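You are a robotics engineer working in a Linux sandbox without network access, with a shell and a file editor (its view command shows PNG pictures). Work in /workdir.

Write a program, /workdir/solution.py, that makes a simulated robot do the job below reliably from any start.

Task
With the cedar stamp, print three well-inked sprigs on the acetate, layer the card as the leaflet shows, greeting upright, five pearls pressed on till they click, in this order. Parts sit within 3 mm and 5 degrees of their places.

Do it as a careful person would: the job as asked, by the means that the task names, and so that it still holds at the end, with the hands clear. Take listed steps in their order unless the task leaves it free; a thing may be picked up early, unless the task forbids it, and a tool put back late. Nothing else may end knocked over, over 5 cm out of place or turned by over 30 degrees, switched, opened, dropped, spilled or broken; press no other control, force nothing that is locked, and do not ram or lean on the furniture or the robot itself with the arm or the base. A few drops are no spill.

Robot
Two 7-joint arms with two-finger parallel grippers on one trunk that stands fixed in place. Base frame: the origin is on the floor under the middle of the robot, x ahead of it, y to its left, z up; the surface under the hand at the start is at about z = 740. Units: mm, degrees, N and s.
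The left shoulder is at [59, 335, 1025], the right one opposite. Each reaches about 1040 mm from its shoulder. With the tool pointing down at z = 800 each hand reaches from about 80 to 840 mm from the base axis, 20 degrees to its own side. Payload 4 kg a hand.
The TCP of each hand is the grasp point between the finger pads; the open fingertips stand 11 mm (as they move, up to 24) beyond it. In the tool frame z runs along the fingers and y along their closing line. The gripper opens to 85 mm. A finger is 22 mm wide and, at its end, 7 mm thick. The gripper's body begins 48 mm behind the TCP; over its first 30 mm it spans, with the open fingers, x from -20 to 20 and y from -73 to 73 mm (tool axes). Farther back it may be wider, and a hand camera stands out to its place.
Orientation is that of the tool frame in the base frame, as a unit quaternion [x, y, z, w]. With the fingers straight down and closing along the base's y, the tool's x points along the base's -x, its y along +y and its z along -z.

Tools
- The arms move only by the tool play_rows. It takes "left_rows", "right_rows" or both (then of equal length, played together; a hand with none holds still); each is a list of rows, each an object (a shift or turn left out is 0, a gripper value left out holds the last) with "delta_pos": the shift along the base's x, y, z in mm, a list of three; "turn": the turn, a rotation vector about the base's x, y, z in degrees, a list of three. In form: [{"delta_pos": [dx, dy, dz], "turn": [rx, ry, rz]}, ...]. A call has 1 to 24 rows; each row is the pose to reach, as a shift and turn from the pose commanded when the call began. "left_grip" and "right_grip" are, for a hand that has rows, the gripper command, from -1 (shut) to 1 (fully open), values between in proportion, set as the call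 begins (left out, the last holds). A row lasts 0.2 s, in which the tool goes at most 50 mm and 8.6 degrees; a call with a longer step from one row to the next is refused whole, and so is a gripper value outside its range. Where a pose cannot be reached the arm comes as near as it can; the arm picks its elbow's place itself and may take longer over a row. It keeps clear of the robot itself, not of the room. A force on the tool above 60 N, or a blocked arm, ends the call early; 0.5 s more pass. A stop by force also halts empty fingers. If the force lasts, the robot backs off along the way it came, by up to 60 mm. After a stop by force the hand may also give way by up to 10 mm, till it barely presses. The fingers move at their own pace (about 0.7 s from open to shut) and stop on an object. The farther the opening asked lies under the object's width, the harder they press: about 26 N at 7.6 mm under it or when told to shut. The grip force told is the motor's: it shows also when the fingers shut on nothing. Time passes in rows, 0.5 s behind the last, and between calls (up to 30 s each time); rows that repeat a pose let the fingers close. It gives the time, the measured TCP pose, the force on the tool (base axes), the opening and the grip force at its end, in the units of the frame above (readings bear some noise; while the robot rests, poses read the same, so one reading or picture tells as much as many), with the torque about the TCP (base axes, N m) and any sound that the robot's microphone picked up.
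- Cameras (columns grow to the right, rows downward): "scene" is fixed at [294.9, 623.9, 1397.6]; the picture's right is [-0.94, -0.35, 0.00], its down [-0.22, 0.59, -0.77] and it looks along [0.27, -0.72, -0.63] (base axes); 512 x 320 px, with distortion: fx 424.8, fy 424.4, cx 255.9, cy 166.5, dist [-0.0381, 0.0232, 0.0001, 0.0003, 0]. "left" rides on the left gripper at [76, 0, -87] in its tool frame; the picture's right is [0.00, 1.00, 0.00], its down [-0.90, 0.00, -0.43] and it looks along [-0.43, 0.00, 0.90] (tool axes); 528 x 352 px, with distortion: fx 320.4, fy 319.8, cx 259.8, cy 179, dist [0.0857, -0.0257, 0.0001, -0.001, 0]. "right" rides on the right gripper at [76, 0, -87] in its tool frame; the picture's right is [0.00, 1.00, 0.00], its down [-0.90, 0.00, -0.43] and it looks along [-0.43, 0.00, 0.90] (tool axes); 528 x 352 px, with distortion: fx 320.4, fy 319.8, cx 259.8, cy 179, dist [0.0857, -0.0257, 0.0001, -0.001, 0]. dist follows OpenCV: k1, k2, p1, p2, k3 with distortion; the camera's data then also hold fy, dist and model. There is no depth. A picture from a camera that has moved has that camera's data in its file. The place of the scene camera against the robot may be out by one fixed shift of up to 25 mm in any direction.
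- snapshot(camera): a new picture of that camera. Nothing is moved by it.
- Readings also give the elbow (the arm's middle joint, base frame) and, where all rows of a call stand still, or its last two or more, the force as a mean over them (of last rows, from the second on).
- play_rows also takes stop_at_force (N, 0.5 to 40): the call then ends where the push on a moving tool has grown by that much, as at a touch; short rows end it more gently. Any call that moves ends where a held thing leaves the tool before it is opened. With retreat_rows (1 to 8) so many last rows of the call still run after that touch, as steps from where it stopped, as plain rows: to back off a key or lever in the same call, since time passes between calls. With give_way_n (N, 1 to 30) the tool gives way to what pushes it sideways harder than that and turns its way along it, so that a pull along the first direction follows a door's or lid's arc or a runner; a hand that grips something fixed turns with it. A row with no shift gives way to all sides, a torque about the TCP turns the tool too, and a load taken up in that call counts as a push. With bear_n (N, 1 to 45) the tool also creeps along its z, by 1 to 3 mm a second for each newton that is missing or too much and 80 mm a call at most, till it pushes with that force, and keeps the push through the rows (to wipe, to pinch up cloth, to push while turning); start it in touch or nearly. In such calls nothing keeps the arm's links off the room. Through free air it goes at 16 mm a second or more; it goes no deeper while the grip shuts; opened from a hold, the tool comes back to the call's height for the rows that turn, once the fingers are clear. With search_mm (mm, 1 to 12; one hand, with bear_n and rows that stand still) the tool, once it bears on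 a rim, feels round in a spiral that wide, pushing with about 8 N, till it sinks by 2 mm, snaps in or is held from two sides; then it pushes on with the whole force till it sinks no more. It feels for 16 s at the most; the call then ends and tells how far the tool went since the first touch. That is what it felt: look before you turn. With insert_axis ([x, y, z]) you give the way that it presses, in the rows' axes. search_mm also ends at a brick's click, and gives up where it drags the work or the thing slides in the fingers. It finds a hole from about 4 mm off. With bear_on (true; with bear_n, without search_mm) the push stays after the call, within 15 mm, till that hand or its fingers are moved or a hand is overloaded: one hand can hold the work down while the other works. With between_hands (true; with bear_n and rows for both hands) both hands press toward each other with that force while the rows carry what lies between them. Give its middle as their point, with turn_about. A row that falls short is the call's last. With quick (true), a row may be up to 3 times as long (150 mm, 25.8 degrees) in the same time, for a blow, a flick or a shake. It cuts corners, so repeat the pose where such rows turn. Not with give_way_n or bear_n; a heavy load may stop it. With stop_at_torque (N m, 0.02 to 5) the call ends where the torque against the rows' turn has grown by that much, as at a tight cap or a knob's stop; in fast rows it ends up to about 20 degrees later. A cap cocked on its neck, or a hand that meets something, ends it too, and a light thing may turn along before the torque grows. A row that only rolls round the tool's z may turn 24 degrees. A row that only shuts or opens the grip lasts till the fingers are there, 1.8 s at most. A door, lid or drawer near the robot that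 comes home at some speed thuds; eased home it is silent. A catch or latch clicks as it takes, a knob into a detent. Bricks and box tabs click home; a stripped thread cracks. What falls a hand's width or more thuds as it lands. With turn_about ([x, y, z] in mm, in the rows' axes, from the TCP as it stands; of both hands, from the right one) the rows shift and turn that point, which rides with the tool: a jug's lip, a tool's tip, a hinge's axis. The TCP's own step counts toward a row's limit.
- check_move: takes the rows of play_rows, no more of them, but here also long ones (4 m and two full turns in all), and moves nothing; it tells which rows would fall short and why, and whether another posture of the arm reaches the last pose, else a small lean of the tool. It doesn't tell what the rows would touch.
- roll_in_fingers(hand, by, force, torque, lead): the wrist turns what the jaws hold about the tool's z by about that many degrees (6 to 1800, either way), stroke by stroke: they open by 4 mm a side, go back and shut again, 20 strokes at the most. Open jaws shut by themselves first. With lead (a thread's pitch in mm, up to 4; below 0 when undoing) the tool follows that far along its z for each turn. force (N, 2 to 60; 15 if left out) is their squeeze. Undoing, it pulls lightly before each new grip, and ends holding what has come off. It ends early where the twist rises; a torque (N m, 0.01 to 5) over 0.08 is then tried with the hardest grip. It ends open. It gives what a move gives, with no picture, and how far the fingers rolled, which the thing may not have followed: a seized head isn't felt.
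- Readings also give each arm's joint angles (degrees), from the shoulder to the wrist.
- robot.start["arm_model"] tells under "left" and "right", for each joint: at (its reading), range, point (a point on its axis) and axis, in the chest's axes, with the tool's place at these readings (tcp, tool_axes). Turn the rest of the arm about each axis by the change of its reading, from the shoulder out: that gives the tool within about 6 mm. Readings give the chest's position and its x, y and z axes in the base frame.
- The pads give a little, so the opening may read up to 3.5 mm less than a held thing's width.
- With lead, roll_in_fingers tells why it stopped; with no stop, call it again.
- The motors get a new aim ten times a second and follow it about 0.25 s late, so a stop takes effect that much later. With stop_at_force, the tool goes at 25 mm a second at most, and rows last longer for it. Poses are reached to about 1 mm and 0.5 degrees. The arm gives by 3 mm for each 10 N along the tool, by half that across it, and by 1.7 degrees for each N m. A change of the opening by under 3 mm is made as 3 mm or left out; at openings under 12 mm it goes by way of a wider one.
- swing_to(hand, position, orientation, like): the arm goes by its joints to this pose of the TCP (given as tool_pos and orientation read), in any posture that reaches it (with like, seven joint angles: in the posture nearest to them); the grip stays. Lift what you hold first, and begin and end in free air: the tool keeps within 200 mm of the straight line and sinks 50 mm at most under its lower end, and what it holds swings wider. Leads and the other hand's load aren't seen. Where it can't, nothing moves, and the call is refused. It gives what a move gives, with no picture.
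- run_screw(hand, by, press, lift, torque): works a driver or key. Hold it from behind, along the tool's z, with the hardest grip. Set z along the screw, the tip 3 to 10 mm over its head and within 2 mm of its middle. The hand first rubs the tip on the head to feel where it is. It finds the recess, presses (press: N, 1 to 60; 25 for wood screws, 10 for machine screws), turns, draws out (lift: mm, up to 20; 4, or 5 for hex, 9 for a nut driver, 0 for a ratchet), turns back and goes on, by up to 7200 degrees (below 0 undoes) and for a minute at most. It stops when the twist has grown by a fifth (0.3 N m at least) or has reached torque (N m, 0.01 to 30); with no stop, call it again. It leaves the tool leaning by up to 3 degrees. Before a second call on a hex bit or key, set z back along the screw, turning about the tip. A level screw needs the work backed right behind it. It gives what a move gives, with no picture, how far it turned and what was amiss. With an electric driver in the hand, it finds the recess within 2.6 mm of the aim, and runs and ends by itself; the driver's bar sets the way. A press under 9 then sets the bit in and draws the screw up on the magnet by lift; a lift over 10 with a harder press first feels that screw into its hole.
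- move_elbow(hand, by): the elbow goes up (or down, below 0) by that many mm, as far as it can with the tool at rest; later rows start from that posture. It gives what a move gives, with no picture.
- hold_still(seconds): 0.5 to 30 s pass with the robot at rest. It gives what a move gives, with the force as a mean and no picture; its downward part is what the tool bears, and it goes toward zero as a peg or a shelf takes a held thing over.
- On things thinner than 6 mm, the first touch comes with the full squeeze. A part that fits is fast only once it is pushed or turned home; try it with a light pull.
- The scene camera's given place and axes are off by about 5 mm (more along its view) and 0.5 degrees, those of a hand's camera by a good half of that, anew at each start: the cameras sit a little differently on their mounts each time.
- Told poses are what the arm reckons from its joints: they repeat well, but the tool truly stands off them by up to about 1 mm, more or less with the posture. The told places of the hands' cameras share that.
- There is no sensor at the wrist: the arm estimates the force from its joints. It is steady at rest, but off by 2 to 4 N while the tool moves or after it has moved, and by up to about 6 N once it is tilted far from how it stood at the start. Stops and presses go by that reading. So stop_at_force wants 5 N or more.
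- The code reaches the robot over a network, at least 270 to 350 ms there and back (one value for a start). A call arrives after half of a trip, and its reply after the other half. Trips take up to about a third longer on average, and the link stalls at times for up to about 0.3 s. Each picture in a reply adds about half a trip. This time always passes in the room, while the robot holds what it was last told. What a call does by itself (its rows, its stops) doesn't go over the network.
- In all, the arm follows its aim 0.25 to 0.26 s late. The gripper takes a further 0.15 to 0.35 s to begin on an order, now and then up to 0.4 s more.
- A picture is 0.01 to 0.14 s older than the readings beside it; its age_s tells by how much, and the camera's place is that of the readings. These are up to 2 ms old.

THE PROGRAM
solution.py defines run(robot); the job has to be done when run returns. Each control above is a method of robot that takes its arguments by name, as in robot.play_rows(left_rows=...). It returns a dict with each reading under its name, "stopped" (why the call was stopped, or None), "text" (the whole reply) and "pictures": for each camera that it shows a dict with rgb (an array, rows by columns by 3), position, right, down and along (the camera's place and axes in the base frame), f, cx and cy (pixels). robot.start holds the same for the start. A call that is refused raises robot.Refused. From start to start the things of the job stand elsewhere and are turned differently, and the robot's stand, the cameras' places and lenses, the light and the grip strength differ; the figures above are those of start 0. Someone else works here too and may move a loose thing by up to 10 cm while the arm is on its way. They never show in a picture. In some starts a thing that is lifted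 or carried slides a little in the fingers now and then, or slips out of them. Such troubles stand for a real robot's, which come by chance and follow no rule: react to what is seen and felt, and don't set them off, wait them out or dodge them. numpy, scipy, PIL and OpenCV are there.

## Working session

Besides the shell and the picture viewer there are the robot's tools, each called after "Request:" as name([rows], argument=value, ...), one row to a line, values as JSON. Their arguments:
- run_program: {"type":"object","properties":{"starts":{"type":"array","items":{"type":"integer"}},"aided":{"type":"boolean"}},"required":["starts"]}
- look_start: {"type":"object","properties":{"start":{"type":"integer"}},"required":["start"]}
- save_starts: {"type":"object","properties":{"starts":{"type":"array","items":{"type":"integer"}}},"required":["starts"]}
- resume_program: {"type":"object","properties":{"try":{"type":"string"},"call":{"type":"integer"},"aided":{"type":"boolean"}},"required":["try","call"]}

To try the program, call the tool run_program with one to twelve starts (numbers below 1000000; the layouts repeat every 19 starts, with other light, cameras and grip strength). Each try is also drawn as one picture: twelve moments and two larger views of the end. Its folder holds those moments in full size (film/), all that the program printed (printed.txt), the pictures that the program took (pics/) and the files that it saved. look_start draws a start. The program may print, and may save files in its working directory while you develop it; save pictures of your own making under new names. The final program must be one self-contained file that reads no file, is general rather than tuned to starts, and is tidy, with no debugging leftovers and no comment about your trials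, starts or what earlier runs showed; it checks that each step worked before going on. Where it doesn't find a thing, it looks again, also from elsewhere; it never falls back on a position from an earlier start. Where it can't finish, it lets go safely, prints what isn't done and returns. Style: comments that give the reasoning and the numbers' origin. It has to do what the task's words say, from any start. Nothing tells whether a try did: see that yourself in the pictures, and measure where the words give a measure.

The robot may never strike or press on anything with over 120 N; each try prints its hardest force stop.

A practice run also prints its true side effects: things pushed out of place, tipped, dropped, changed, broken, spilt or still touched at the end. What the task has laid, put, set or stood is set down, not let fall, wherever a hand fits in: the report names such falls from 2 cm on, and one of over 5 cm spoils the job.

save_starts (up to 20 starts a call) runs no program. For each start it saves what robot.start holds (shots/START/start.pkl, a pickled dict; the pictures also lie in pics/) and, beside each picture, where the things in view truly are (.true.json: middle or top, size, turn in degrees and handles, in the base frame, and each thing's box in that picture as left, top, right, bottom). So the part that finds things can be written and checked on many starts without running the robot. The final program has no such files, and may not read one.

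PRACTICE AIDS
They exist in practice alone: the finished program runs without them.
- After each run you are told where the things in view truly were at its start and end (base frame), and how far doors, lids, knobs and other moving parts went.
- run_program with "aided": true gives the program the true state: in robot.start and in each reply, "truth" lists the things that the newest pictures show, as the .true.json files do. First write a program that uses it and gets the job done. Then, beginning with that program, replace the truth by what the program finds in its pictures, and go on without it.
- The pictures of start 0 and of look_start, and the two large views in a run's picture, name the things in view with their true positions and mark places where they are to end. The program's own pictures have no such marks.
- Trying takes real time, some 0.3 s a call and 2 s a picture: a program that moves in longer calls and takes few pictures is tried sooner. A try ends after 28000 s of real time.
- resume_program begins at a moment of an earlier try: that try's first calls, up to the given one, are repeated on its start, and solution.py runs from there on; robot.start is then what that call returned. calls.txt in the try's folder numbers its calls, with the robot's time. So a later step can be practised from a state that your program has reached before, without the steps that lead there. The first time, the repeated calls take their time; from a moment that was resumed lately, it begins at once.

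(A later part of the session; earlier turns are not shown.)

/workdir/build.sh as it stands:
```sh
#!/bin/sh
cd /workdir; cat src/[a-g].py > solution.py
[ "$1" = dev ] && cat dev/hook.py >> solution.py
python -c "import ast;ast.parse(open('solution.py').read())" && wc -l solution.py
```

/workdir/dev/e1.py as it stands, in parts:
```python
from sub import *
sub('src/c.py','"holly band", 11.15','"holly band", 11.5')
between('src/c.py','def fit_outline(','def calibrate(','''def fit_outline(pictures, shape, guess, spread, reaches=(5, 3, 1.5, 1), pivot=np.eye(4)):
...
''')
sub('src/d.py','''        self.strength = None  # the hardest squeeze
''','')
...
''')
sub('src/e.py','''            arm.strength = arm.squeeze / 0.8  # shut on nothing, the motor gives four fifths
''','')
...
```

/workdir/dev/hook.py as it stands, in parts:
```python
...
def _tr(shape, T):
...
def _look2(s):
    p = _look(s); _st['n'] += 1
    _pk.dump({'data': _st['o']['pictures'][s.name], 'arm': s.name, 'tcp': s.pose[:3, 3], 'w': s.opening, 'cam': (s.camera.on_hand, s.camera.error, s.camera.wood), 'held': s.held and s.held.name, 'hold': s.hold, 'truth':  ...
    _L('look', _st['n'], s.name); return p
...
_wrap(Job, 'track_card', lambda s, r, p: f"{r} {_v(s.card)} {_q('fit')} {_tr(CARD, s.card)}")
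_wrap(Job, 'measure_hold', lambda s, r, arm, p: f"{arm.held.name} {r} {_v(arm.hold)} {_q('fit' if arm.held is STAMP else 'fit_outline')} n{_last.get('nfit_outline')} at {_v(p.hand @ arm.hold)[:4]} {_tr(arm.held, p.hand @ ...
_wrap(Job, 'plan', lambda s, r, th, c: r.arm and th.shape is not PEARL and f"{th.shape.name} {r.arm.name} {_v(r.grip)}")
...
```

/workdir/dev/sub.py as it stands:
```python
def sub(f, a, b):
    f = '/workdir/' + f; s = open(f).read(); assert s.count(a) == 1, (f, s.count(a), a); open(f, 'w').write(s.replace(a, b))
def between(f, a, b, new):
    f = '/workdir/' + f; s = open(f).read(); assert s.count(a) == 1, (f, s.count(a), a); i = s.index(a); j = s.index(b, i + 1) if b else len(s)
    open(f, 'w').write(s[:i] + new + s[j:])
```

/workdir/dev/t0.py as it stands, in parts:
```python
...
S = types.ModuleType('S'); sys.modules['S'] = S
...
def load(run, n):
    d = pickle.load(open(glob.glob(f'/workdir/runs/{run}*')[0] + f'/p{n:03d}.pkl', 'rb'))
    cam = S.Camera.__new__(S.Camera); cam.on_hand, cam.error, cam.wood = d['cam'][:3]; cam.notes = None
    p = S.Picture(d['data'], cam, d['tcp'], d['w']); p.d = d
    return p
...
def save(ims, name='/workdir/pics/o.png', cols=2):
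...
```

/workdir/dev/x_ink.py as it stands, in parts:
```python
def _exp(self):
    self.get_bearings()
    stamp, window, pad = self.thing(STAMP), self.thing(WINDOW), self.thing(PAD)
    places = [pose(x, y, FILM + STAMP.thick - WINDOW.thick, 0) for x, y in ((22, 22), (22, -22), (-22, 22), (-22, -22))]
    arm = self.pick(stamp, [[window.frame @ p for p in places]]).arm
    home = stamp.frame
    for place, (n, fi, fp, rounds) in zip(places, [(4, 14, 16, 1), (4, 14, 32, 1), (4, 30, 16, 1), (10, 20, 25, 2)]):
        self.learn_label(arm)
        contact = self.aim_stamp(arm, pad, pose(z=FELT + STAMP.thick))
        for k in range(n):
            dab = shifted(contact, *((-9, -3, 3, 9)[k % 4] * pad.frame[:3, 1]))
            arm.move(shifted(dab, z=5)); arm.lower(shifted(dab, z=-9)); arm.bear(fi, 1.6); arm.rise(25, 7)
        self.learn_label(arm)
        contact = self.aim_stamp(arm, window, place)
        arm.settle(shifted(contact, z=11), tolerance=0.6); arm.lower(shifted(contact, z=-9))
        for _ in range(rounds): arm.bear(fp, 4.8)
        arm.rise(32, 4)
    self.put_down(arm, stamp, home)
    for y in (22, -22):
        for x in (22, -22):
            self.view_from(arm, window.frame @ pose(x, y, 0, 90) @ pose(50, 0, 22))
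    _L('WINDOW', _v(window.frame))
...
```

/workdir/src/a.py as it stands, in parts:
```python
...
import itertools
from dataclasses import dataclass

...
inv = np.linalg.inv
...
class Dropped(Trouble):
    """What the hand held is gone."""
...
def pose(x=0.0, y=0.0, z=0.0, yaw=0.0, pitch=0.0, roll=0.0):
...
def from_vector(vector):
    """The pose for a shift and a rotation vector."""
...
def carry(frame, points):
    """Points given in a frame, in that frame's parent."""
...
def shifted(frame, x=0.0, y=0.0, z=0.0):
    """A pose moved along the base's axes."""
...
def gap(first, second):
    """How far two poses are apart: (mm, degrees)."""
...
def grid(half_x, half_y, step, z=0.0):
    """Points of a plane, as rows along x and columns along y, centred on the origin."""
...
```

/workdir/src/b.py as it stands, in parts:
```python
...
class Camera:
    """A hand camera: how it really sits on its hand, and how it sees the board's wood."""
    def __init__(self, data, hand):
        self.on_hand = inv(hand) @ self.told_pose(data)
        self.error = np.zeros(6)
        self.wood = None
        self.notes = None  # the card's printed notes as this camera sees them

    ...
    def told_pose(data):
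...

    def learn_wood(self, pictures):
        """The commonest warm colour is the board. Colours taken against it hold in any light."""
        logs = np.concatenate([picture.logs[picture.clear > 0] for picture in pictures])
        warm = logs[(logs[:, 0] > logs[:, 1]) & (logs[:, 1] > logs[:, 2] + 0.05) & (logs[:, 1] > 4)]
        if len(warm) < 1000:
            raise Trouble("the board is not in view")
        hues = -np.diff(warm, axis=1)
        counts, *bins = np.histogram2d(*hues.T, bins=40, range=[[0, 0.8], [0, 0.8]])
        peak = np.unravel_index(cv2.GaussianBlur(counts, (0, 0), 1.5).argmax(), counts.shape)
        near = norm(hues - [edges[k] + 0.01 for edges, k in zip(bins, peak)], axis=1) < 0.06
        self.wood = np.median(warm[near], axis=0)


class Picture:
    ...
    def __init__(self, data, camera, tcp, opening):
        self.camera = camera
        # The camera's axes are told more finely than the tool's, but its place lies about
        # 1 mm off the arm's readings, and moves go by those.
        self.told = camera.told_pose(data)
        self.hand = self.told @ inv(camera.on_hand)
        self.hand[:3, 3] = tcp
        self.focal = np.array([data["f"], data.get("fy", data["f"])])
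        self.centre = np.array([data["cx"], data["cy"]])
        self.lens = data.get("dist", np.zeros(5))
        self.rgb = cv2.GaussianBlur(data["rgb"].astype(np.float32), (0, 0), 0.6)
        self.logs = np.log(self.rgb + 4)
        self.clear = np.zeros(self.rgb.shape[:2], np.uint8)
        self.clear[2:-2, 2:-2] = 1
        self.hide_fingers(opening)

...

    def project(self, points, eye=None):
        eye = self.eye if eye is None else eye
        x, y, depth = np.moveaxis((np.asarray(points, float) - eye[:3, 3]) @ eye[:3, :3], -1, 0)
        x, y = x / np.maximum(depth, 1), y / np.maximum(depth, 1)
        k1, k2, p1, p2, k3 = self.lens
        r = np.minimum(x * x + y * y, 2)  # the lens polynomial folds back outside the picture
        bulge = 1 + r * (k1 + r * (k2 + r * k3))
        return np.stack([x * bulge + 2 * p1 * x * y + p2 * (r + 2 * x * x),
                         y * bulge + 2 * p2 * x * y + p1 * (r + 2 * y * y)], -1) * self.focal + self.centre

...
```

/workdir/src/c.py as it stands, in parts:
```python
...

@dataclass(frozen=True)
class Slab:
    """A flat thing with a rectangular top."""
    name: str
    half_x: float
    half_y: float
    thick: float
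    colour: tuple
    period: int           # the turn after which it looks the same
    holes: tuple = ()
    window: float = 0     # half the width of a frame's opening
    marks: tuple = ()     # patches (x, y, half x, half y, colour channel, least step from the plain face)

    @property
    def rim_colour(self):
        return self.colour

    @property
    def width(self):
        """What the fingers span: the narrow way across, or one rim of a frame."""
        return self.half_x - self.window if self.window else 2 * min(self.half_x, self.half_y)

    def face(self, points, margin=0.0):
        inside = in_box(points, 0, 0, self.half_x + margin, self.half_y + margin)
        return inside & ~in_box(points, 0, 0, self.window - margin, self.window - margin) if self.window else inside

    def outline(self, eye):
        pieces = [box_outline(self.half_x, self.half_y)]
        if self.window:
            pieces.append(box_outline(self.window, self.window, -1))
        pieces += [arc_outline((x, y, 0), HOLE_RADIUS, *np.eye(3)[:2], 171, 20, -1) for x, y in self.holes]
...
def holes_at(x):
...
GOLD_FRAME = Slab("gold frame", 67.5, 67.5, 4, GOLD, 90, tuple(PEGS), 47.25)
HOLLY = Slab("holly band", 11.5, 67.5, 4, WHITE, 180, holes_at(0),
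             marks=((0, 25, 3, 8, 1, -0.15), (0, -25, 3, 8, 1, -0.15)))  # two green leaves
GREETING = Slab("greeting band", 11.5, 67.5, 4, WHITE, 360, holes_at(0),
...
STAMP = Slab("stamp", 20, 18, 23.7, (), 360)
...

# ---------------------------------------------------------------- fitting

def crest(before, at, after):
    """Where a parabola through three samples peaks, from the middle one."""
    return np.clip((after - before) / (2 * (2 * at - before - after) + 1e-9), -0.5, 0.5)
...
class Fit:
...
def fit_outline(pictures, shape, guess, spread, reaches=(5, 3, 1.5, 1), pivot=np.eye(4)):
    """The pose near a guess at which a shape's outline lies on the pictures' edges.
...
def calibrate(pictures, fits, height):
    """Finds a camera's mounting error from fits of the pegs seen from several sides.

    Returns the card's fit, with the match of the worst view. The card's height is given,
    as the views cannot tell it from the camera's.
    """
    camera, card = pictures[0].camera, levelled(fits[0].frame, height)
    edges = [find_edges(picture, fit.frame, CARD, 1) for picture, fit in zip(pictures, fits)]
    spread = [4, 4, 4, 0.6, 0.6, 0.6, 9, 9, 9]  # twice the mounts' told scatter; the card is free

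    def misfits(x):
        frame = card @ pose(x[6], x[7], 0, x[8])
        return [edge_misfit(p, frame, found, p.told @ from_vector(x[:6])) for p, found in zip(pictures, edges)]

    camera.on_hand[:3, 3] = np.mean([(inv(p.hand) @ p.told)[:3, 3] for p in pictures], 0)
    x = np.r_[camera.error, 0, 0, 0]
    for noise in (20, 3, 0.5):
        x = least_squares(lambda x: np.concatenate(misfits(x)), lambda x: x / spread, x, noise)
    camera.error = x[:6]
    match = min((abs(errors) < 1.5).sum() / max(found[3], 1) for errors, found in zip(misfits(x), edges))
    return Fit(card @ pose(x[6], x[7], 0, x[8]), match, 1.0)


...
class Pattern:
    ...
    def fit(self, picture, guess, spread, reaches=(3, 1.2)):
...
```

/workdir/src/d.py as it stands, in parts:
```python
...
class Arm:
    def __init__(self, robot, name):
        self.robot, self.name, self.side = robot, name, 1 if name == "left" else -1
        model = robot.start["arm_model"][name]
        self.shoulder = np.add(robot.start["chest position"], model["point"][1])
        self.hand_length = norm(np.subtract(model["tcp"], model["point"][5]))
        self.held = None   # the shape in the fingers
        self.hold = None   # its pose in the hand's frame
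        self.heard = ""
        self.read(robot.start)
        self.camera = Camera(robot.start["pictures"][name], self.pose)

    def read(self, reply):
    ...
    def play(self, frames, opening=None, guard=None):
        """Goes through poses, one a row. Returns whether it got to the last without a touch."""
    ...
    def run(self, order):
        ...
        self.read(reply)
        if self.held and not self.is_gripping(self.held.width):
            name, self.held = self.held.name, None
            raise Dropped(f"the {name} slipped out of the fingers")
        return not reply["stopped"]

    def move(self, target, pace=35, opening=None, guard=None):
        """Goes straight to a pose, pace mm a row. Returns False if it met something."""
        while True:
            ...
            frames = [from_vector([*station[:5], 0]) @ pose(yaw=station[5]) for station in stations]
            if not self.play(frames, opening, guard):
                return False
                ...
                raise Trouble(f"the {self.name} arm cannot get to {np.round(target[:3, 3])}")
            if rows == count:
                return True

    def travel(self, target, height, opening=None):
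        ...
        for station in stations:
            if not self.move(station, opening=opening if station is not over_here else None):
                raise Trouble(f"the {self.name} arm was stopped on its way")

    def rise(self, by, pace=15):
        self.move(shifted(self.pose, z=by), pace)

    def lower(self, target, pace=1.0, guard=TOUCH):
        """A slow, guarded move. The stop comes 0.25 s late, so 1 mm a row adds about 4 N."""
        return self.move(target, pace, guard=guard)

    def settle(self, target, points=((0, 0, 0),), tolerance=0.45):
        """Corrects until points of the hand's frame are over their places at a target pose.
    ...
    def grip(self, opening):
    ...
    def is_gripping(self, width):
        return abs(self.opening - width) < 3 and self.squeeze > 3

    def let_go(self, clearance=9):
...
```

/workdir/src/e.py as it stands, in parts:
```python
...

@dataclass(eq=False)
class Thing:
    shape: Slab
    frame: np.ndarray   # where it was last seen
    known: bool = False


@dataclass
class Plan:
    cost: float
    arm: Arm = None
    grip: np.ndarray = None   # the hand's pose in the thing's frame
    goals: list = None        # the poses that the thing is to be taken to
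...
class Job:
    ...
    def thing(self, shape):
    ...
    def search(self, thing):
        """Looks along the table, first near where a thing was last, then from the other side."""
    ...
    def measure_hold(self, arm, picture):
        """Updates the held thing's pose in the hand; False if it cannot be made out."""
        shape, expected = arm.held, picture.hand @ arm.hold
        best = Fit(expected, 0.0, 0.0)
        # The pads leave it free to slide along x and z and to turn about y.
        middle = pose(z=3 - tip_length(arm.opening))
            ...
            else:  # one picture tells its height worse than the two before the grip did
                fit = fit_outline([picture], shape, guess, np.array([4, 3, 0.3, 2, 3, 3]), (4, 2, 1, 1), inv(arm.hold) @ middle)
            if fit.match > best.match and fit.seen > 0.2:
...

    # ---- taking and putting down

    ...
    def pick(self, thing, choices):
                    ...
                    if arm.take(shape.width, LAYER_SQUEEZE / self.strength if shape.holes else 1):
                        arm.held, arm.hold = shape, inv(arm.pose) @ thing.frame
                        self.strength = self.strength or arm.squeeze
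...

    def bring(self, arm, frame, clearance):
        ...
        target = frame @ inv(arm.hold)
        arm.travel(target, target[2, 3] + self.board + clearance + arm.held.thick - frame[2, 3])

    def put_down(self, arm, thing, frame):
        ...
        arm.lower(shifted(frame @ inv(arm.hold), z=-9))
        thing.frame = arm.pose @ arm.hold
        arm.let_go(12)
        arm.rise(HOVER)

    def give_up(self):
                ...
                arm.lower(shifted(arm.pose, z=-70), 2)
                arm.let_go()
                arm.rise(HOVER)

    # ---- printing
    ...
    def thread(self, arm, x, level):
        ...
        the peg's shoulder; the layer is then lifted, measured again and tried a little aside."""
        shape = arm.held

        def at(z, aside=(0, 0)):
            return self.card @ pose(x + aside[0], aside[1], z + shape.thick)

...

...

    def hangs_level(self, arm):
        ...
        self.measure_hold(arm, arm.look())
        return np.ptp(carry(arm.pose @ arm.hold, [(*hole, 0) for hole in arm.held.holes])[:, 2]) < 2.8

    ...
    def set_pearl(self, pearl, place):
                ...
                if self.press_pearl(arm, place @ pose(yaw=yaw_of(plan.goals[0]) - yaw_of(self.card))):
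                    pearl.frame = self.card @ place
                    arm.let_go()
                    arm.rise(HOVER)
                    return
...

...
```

```bash
cd /workdir; grep -E -A1 "bear_n': (32|30|16|25)" runs/022_start3/dev.log | cut -c1-200; tail -8 runs/022_start3/dev.log | cut -c1-300
```

```text
[72 t166]   . l 23 {'bear_n': 16} [563.1, 282.4, 782.0] F [-2.4, 1.4, 16.8] w 36.0 43.9 J7 6.0 
[73 t169]   . l 8  [562.6, 282.1, 805.9] F [-0.8, 0.5, -2.1] w 36.0 43.5 J7 5.1 
--
[100 t218]   . l 23 {'bear_n': 32} [564.4, 237.4, 778.1] F [-8.1, 2.2, 31.0] w 36.0 43.6 J7 -0.6 
[101 t221]   . l 8  [562.6, 237.9, 792.5] F [-1.2, 0.8, -3.0] w 36.0 43.7 J7 -0.9 
[100 t218]   . l 23 {'bear_n': 32} [564.4, 237.4, 778.1] F [-8.1, 2.2, 31.0] w 36.0 43.6 J7 -0.6 
[101 t221]   . l 8  [562.6, 237.9, 792.5] F [-1.2, 0.8, -3.0] w 36.0 43.7 J7 -0.9 
[102 t223]   . l 22 {'stop_at_force': 6} [563.1, 238.2, 778.3] F [-0.1, 1.0, -0.9] w 36.0 43.9 J7 -0.7 ["stopped in row 10 (left hand): the force on the tool changed by as much as was asked; the commanded pose now lies on the row's line, as far along as t"]
[103 t225]   . l 1 {'left_grip': 0.05882352941176472} [563.1, 238.2, 778.3] F [-0.1, 1.1, -0.8] w 44.8 0.1 J7 -0.7 
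[104 t226]   . l 4  [562.6, 237.8, 833.8] F [1.1, -0.4, -0.8] w 44.8 0.0 J7 -1.8 
[105 t227]   . l 1  [562.7, 238.4, 844.0] F [-0.4, 0.5, -2.4] w 44.8 0.0 J7 -1.9 
[106 t231]   . l 12  [449.7, 409.8, 1000.2] F [1.9, -0.4, -2.5] w 44.8 0.0 J7 99.6 
[106 t231] END cpu 16.470704746
```

```bash
cd /workdir/dev; cp -r ../src ../src_v020; cat > e2.py <<'E'
from sub import *
# ---- pictures: go by the camera's told place
sub('src/b.py','''        self.on_hand = inv(hand) @ self.told_pose(data)
        self.error = np.zeros(6)
''','''        self.on_hand = inv(hand) @ self.told_pose(data)
        self.offset = np.zeros(3)  # from its told places to the arm's readings, in the base frame
        self.error = np.zeros(6)   # from its told pose to the true one
''')
between('src/b.py','''        # The camera's axes are told more''','''        self.focal =''','''        self.told, self.tcp = camera.told_pose(data), tcp
''')
between('src/b.py','''    @property
    def eye''','''    def project''','''    @property
    def hand(self):
        """The hand's pose. The camera's told pose is steadier than the arm's own reading."""
        return shifted(self.told, *self.camera.offset) @ inv(self.camera.on_hand)

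    @property
    def eye(self):
        return self.hand @ self.camera.on_hand @ from_vector(self.camera.error)

''')
sub('src/b.py','''    def learn_wood(self''','''    def learn_offset(self, pictures):
        """Told places lie up to 2 mm off the arm's readings, and moves go by those. With the
        hand turned several ways, that offset can be told from the camera's place on the hand."""
        terms = np.vstack([np.hstack([picture.hand[:3, :3], -np.eye(3, 2)]) for picture in pictures])
        told = np.concatenate([picture.told[:3, 3] - picture.tcp for picture in pictures])
        self.on_hand[:3, 3], self.offset[:2] = np.split(np.linalg.lstsq(terms, told, rcond=None)[0], [3])

    def learn_wood(self''')
sub('src/c.py','''p.told @ from_vector(x[:6]))''','''p.hand @ camera.on_hand @ from_vector(x[:6]))''')
sub('src/c.py','''    camera.on_hand[:3, 3] = np.mean([(inv(p.hand) @ p.told)[:3, 3] for p in pictures], 0)
''','''    camera.learn_offset(pictures)
''')
sub('src/c.py','''    marks: tuple = ()''','''    squash: float = 0     # how much narrower it gets in the fingers
    marks: tuple = ()''')
sub('src/c.py','''WHITE, 180, holes_at(0),
''','''WHITE, 180, holes_at(0), squash=0.7,
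''')
sub('src/a.py','from dataclasses import dataclass','from dataclasses import dataclass, replace')
sub('src/c.py','''

# ---------------------------------------------------------------- fitting
''','''

@dataclass(eq=False)
class Thing:
    shape: Slab
    frame: np.ndarray     # where it was last seen
    known: bool = False
    fallen: bool = False  # it may lean, or lie on top of something


# ---------------------------------------------------------------- fitting
''')
between('src/e.py','''@dataclass(eq=False)
class Thing''','''@dataclass
class Plan''','')
# ---- arm
sub('src/d.py','''        self.held = None   # the shape in the fingers''','''        self.held = None   # the thing in the fingers''')
between('src/d.py','''        if self.held and not self.is_gripping''','''        return not reply["stopped"]''','''        if self.held and (self.opening < 4 or self.squeeze < 3):
            thing, self.held = self.held, None
            thing.frame, thing.known, thing.fallen = self.pose @ self.hold, False, True
            raise Dropped(f"the {thing.shape.name} slipped out of the fingers")
''')
sub('src/d.py','''Returns False if it met something."""''','''Returns False if it met something or fell short."""''')
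between('src/d.py','''            if not self.play(frames, opening, guard):''','''            if rows == count:''','''            if not self.play(frames, opening, guard) or gap(self.pose, frames[-1])[0] > 12:
                return False
''')
sub('src/d.py','''f"the {self.name} arm was stopped on its way"''','''f"the {self.name} arm cannot get to {np.round(station[:3, 3])}"''')
between('src/d.py','''    def rise(self''','''    def lower(''','''    def rise(self, by, pace=15):
        """Goes up, as far as it can. Under load the arm has given way, and falls short by that at first."""
        target = shifted(self.pose, z=by)
        self.move(target, pace)
        if target[2, 3] - self.pose[2, 3] > 3:
            self.move(target, pace)

''')
sub('src/d.py','abs(self.opening - width) < 3 and','abs(self.opening - width) < 2 and')
sub('src/d.py','''        self.held = None
        self.grip(self.opening + clearance)''','''        thing, self.held = self.held, None
        thing.frame = self.pose @ self.hold
        self.grip(max(self.opening, thing.shape.width) + clearance)''')
sub('dev/hook.py',"'cam': (s.camera.on_hand, s.camera.error, s.camera.wood), 'held': s.held and s.held.name","'cam': (s.camera.on_hand, s.camera.error, s.camera.wood, s.camera.offset), 'held': s.held and s.held.shape.name")
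sub('dev/hook.py',"{arm.held.name} {r}","{arm.held.shape.name} {r}")
sub('dev/hook.py',"if arm.held is STAMP","if arm.held.shape is STAMP")
sub('dev/hook.py',"_tr(arm.held, ","_tr(arm.held.shape, ")
sub('dev/t0.py',"cam.notes = None","cam.notes = None; cam.offset = d['cam'][3] if len(d['cam']) > 3 else d['tcp'] - (S.Camera.told_pose(d['data']) @ S.inv(cam.on_hand))[:3, 3]")
# ---- job: held is a thing
sub('src/e.py','''        shape, expected = arm.held, picture.hand @ arm.hold
        best = Fit(expected, 0.0, 0.0)
''','''        shape, fits = arm.held.shape, []
''')
between('src/e.py','''                fit = fit_outline([picture], shape, guess, np.array([4, 3, 0.3''','''    # ---- taking''','''                fit = fit_outline([picture], replace(shape, half_x=shape.half_x - shape.squash / 2), guess,
                                  np.array([4, 3, 0.3, 2, 3, 3]), (4, 2, 1, 1), inv(arm.hold) @ middle)
            if fit.seen > 0.2 and fit.match > 0.6:  # a slide has to be borne out clearly
                fits.append((fit.match - 0.15 * bool(x or z or pitch), fit.frame))
                if fits[-1][0] > 0.7:
                    break
        if fits:
            arm.hold = inv(picture.hand) @ max(fits, key=lambda scored: scored[0])[1]
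        return bool(fits)

''')
sub('src/e.py','arm.held, arm.hold = shape, ','arm.held, arm.hold = thing, ')
sub('src/e.py','arm.held.thick - frame','arm.held.shape.thick - frame')
sub('src/e.py','''        thing.frame = arm.pose @ arm.hold
        arm.let_go(12)''','''        arm.let_go(12)''')
sub('src/e.py','''            thing.frame = arm.pose @ arm.hold
            arm.let_go()''','''            arm.let_go()''')
sub('src/e.py','''        shape = arm.held

''','''        shape = arm.held.shape

''')
sub('src/e.py','in arm.held.holes])','in arm.held.shape.holes])')
sub('src/e.py','''                    pearl.frame = self.card @ place
                    arm.let_go()
''','''                    arm.let_go()
                    pearl.frame = self.card @ place
''')
E
python e2.py; cd ..; ./build.sh dev; cat dev/x_ink.py >> solution.py
```

```text
1425 solution.py
```

Request:
run_program(starts=[3], aided=true)

```text
start 3: the program crashed; ended at 241 s after 116 calls; force stops 0; side effects: none; picture: runs/023_start3/film.png
truly, at the start (base frame, mm): cedar stamp middle [670.0, 315.0, 758.0], turned -90.0 degrees; framed acetate window middle [540.0, 260.0, 750.0], turned -90.0 degrees; red ribbon band middle [660.0, -140.0, 757.0], turned -90.0 degrees; green spacer band middle [738.0, -140.0, 757.0], turned -90.0 degrees; gold card frame middle [540.0, -140.0, 757.0], turned -90.0 degrees; cream greeting band middle [495.0, 60.0, 757.0], turned -90.0 degrees; white holly band middle [742.0, 60.0, 761.0], turned -90.0 degrees; large red pearl middle [740.0, 190.0, 754.0], turned -90.0 degrees; large red pearl middle [675.0, 190.0, 754.0], turned -90.0 degrees; large red pearl middle [740.0, 248.0, 754.0], turned -90.0 degrees; large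 red pearl middle [675.0, 248.0, 754.0], turned -90.0 degrees; large red pearl middle [740.0, 306.0, 754.0], turned -90.0 degrees; green ink pad middle [565.0, 440.0, 748.0], turned -90.0 degrees; music paper card back middle [620.0, 60.0, 764.0], turned -90.0 degrees; card project board middle [620.0, 60.0, 755.0], turned -90.0 degrees; red napkin middle [564.0, -395.0, 757.0], its own corners [[630.0, -298.0, 745.0], [587.0, -364.0, 740.0], [487.0, -490.0, 741.0], [609.0, -383.0, 778.0]], 28% lying open
truly, at the end (base frame, mm): cedar stamp middle [561.0, 439.0, 794.0], turned -1.0 degrees; framed acetate window middle [540.0, 260.0, 750.0], turned -90.0 degrees; red ribbon band middle [660.0, -140.0, 757.0], turned -90.0 degrees; green spacer band middle [738.0, -140.0, 757.0], turned -90.0 degrees; gold card frame middle [540.0, -140.0, 757.0], turned -90.0 degrees; cream greeting band middle [495.0, 60.0, 757.0], turned -90.0 degrees; white holly band middle [742.0, 60.0, 761.0], turned -90.0 degrees; large red pearl middle [675.0, 190.0, 754.0], turned -90.0 degrees; large red pearl middle [740.0, 306.0, 754.0], turned -90.0 degrees; green ink pad middle [564.0, 438.0, 748.0], turned -90.0 degrees; red napkin middle [564.0, -395.0, 757.0], its own corners [[630.0, -298.0, 745.0], [587.0, -364.0, 740.0], [487.0, -490.0, 741.0], [609.0, -383.0, 778.0]], 28% lying open; music paper card back middle [620.0, 60.0, 764.0], turned -90.0 degrees; card project board middle [620.0, 60.0, 755.0], turned -90.0 degrees; folded cream t-shirt middle [773.0, -393.0, 771.0], turned -89.0 degrees; folded cream t-shirt middle [767.0, -388.0, 750.0], turned -91.0 degrees
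Traceback (most recent call last):
  File "solution.py", line 1423, in run
    try: _run(_R(robot))
         ~~~~^^^^^^^^^^^
  File "solution.py", line 1355, in run
    job.run()
    ~~~~~~~^^
  File "solution.py", line 1437, in _exp
    dab = shifted(contact, *((-9, -3, 3, 9)[k % 4] * pad.frame[:3, 1]))
  File "solution.py", line 63, in shifted
    return pose(x, y, z) @ frame
           ~~~~~~~~~~~~~~^~~~~~~
ValueError: matmul: Input operand 1 does not have enough dimensions (has 0, gufunc core with signature (n?,k),(k,m?)->(n?,m?) requires 1)
```

```bash
cd /workdir; grep -E "bear_n|hold|label" runs/023_start3/dev.log | cut -c1-200 | tail -22; grep calib runs/023_start3/dev.log | cut -c1-200
```

```text
[45 t116] pick stamp left hold [ -0.24   0.55 -11.74 179.9   -0.16  -0.33] sq 42.5
[46 t116] learn_label => True
[49 t121] measure_hold stamp True [  -0.38    0.21  -12.05 -178.93   -0.19   -0.31] m1.00 s1.00 n88 at [564.72 437.04 796.55  -0.16] TRUE [566.0, 437.0, 786.0] y89.0 t0 z[774.0, 798.0]
[52 t128]   . l 8 {'bear_n': 14} [566.0, 430.5, 789.8] F [-1.0, 0.9, 13.0] w 36.0 43.0 J7 23.6 
[57 t136]   . l 8 {'bear_n': 14} [565.7, 437.0, 789.8] F [-2.5, 0.6, 13.7] w 36.0 42.8 J7 24.0 
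[62 t145]   . l 8 {'bear_n': 14} [565.3, 442.8, 789.7] F [-1.8, -0.4, 13.4] w 36.0 42.8 J7 24.6 
[67 t154]   . l 8 {'bear_n': 14} [566.1, 448.8, 789.7] F [-3.8, 0.7, 14.3] w 36.0 43.3 J7 24.6 
[70 t157] learn_label => True
[73 t160] measure_hold stamp True [  -0.28    0.23  -12.18 -178.88   -0.21   -0.3 ] m1.00 s1.00 n89 at [561.61 281.57 785.04   0.26] TRUE [563.0, 282.0, 775.0] y89.0 t1 z[762.0, 787.0]
[76 t172]   . l 23 {'bear_n': 16} [562.6, 281.0, 781.2] F [-3.1, -1.5, 15.2] w 36.0 43.2 J7 5.7 
[79 t176] learn_label => True
[81 t178] measure_hold stamp True [  -0.23    0.24  -12.22 -178.86   -0.25   -0.31] m1.00 s1.00 n90 at [564.08 439.9  795.5   -0.8 ] TRUE [566.0, 440.0, 785.0] y88.0 t0 z[773.0, 798.0]
[84 t185]   . l 8 {'bear_n': 14} [564.1, 429.1, 789.7] F [-2.6, -0.3, 12.4] w 36.0 43.1 J7 21.3 
[89 t194]   . l 8 {'bear_n': 14} [563.7, 435.5, 789.8] F [-3.3, 0.2, 13.7] w 36.0 43.6 J7 21.9 
[94 t204]   . l 8 {'bear_n': 14} [564.0, 441.8, 789.7] F [-1.7, -1.1, 13.3] w 36.0 43.3 J7 22.1 
[99 t213]   . l 8 {'bear_n': 14} [564.4, 447.5, 789.9] F [-1.9, 0.1, 13.5] w 36.0 43.3 J7 22.4 
[102 t216] learn_label => True
[105 t220] measure_hold stamp True [  -0.21    0.25  -12.22 -178.85   -0.28   -0.32] m1.00 s1.00 n91 at [561.89 236.81 787.01  -0.16] TRUE [563.0, 237.0, 777.0] y89.0 t0 z[764.0, 789.0]
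[110 t233]   . l 23 {'bear_n': 32} [564.8, 237.7, 772.1] F [-7.5, 2.8, 29.8] w 36.0 43.1 J7 -0.5 
[113 t237] learn_label => False
[116 t241] measure_hold stamp False [  -0.21    0.25  -12.22 -178.85   -0.28   -0.32] m0.00 s0.00 n92 at [562.07 438.34 795.34  -0.13] TRUE [561.0, 439.0, 794.0] y89.0 t1 z[782.0, 807.0]
[23 t59] calibrate_on_card right err [-0.92  1.    4.36  0.05  0.07  0.03] card [620.27  60.03 750.4    0.03   0.     0.  ] wood [152.12 134.33 108.71] spots 107
[37 t90] calibrate_on_card left err [ 1.28 -1.16  2.29 -0.08  0.11  0.02] card [620.04  59.57 750.8    0.2    0.     0.  ] wood [167.09 142.98 111.82] spots 113
```

```bash
cd /workdir; sed -i 's/\[(4, 14, 16, 1), (4, 14, 32, 1), (4, 30, 16, 1), (10, 20, 25, 2)\]/[(4, 14, 16, 1), (10, 18, 18, 2), (2, 8, 8, 1), (4, 24, 28, 1)]/' dev/x_ink.py; ./build.sh dev; cat dev/x_ink.py >> solution.py
```

```text
1425 solution.py
```

Request:
run_program(starts=[3], aided=true)

```text
start 3: the program ran to its end; ended at 426 s after 218 calls; force stops 0; side effects: none; picture: runs/024_start3/film.png
truly, at the start (base frame, mm): cedar stamp middle [670.0, 315.0, 758.0], turned -90.0 degrees; framed acetate window middle [540.0, 260.0, 750.0], turned -90.0 degrees; red ribbon band middle [660.0, -140.0, 757.0], turned -90.0 degrees; green spacer band middle [738.0, -140.0, 757.0], turned -90.0 degrees; gold card frame middle [540.0, -140.0, 757.0], turned -90.0 degrees; cream greeting band middle [495.0, 60.0, 757.0], turned -90.0 degrees; white holly band middle [742.0, 60.0, 761.0], turned -90.0 degrees; large red pearl middle [740.0, 190.0, 754.0], turned -90.0 degrees; large red pearl middle [675.0, 190.0, 754.0], turned -90.0 degrees; large red pearl middle [740.0, 248.0, 754.0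], turned -90.0 degrees; large red pearl middle [675.0, 248.0, 754.0], turned -90.0 degrees; large red pearl middle [740.0, 306.0, 754.0], turned -90.0 degrees; green ink pad middle [565.0, 440.0, 748.0], turned -90.0 degrees; music paper card back middle [620.0, 60.0, 764.0], turned -90.0 degrees; card project board middle [620.0, 60.0, 755.0], turned -90.0 degrees; red napkin middle [564.0, -395.0, 757.0], its own corners [[630.0, -298.0, 745.0], [587.0, -364.0, 740.0], [487.0, -490.0, 741.0], [609.0, -383.0, 778.0]], 28% lying open
truly, at the end (base frame, mm): cedar stamp middle [670.0, 314.0, 758.0], turned -90.0 degrees; framed acetate window middle [541.0, 260.0, 750.0], turned -90.0 degrees; red ribbon band middle [660.0, -140.0, 757.0], turned -90.0 degrees; green spacer band middle [738.0, -141.0, 757.0], turned -90.0 degrees; gold card frame middle [540.0, -140.0, 757.0], turned -90.0 degrees; cream greeting band middle [496.0, 60.0, 757.0], turned -90.0 degrees; white holly band middle [743.0, 59.0, 761.0], turned -90.0 degrees; large red pearl middle [741.0, 189.0, 754.0], turned -90.0 degrees; large red pearl middle [676.0, 190.0, 754.0], turned -90.0 degrees; large red pearl middle [741.0, 247.0, 754.0], turned -90.0 degrees; large red pearl middle [676.0, 248.0, 754.0], turned -90.0 degrees; large red pearl middle [741.0, 305.0, 754.0], turned -90.0 degrees; red napkin middle [564.0, -395.0, 757.0], its own corners [[630.0, -298.0, 745.0], [587.0, -364.0, 740.0], [487.0, -490.0, 741.0], [609.0, -383.0, 778.0]], 28% lying open; green ink pad middle [564.0, 442.0, 748.0], turned -91.0 degrees; folded cream t-shirt middle [773.0, -393.0, 771.0], turned -89.0 degrees; folded cream t-shirt middle [767.0, -388.0, 750.0], turned -91.0 degrees
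```

```bash
cd /workdir/dev; cat > t_a.py <<'E'
from t0 import *
import re,os
run='024_start3'
L=open(f'/workdir/runs/{run}/dev.log').read()
W=S.pose(*[float(x) for x in re.search(r'WINDOW \[(.*?)\]',L)[1].split()])
n=len(glob.glob(f'/workdir/runs/{run}/p[0-9]*.pkl'))
ims=[]
k=n-3
for y in (22,-22):
    for x in (22,-22):
        p=load(run,k); k+=1
        pts=S.carry(W@S.pose(x,y,-8),S.grid(21,18,0.1))[::-1,::-1]
        ims.append(p.at(p.d['data']['rgb'].astype(np.float32),p.project(pts)))
ims=[np.clip(i*1.3,0,255).astype(np.uint8) for i in ims]
save([ims[0],ims[2],ims[1],ims[3]],cols=4)
E
python t_a.py
```

```text
(no output)
```

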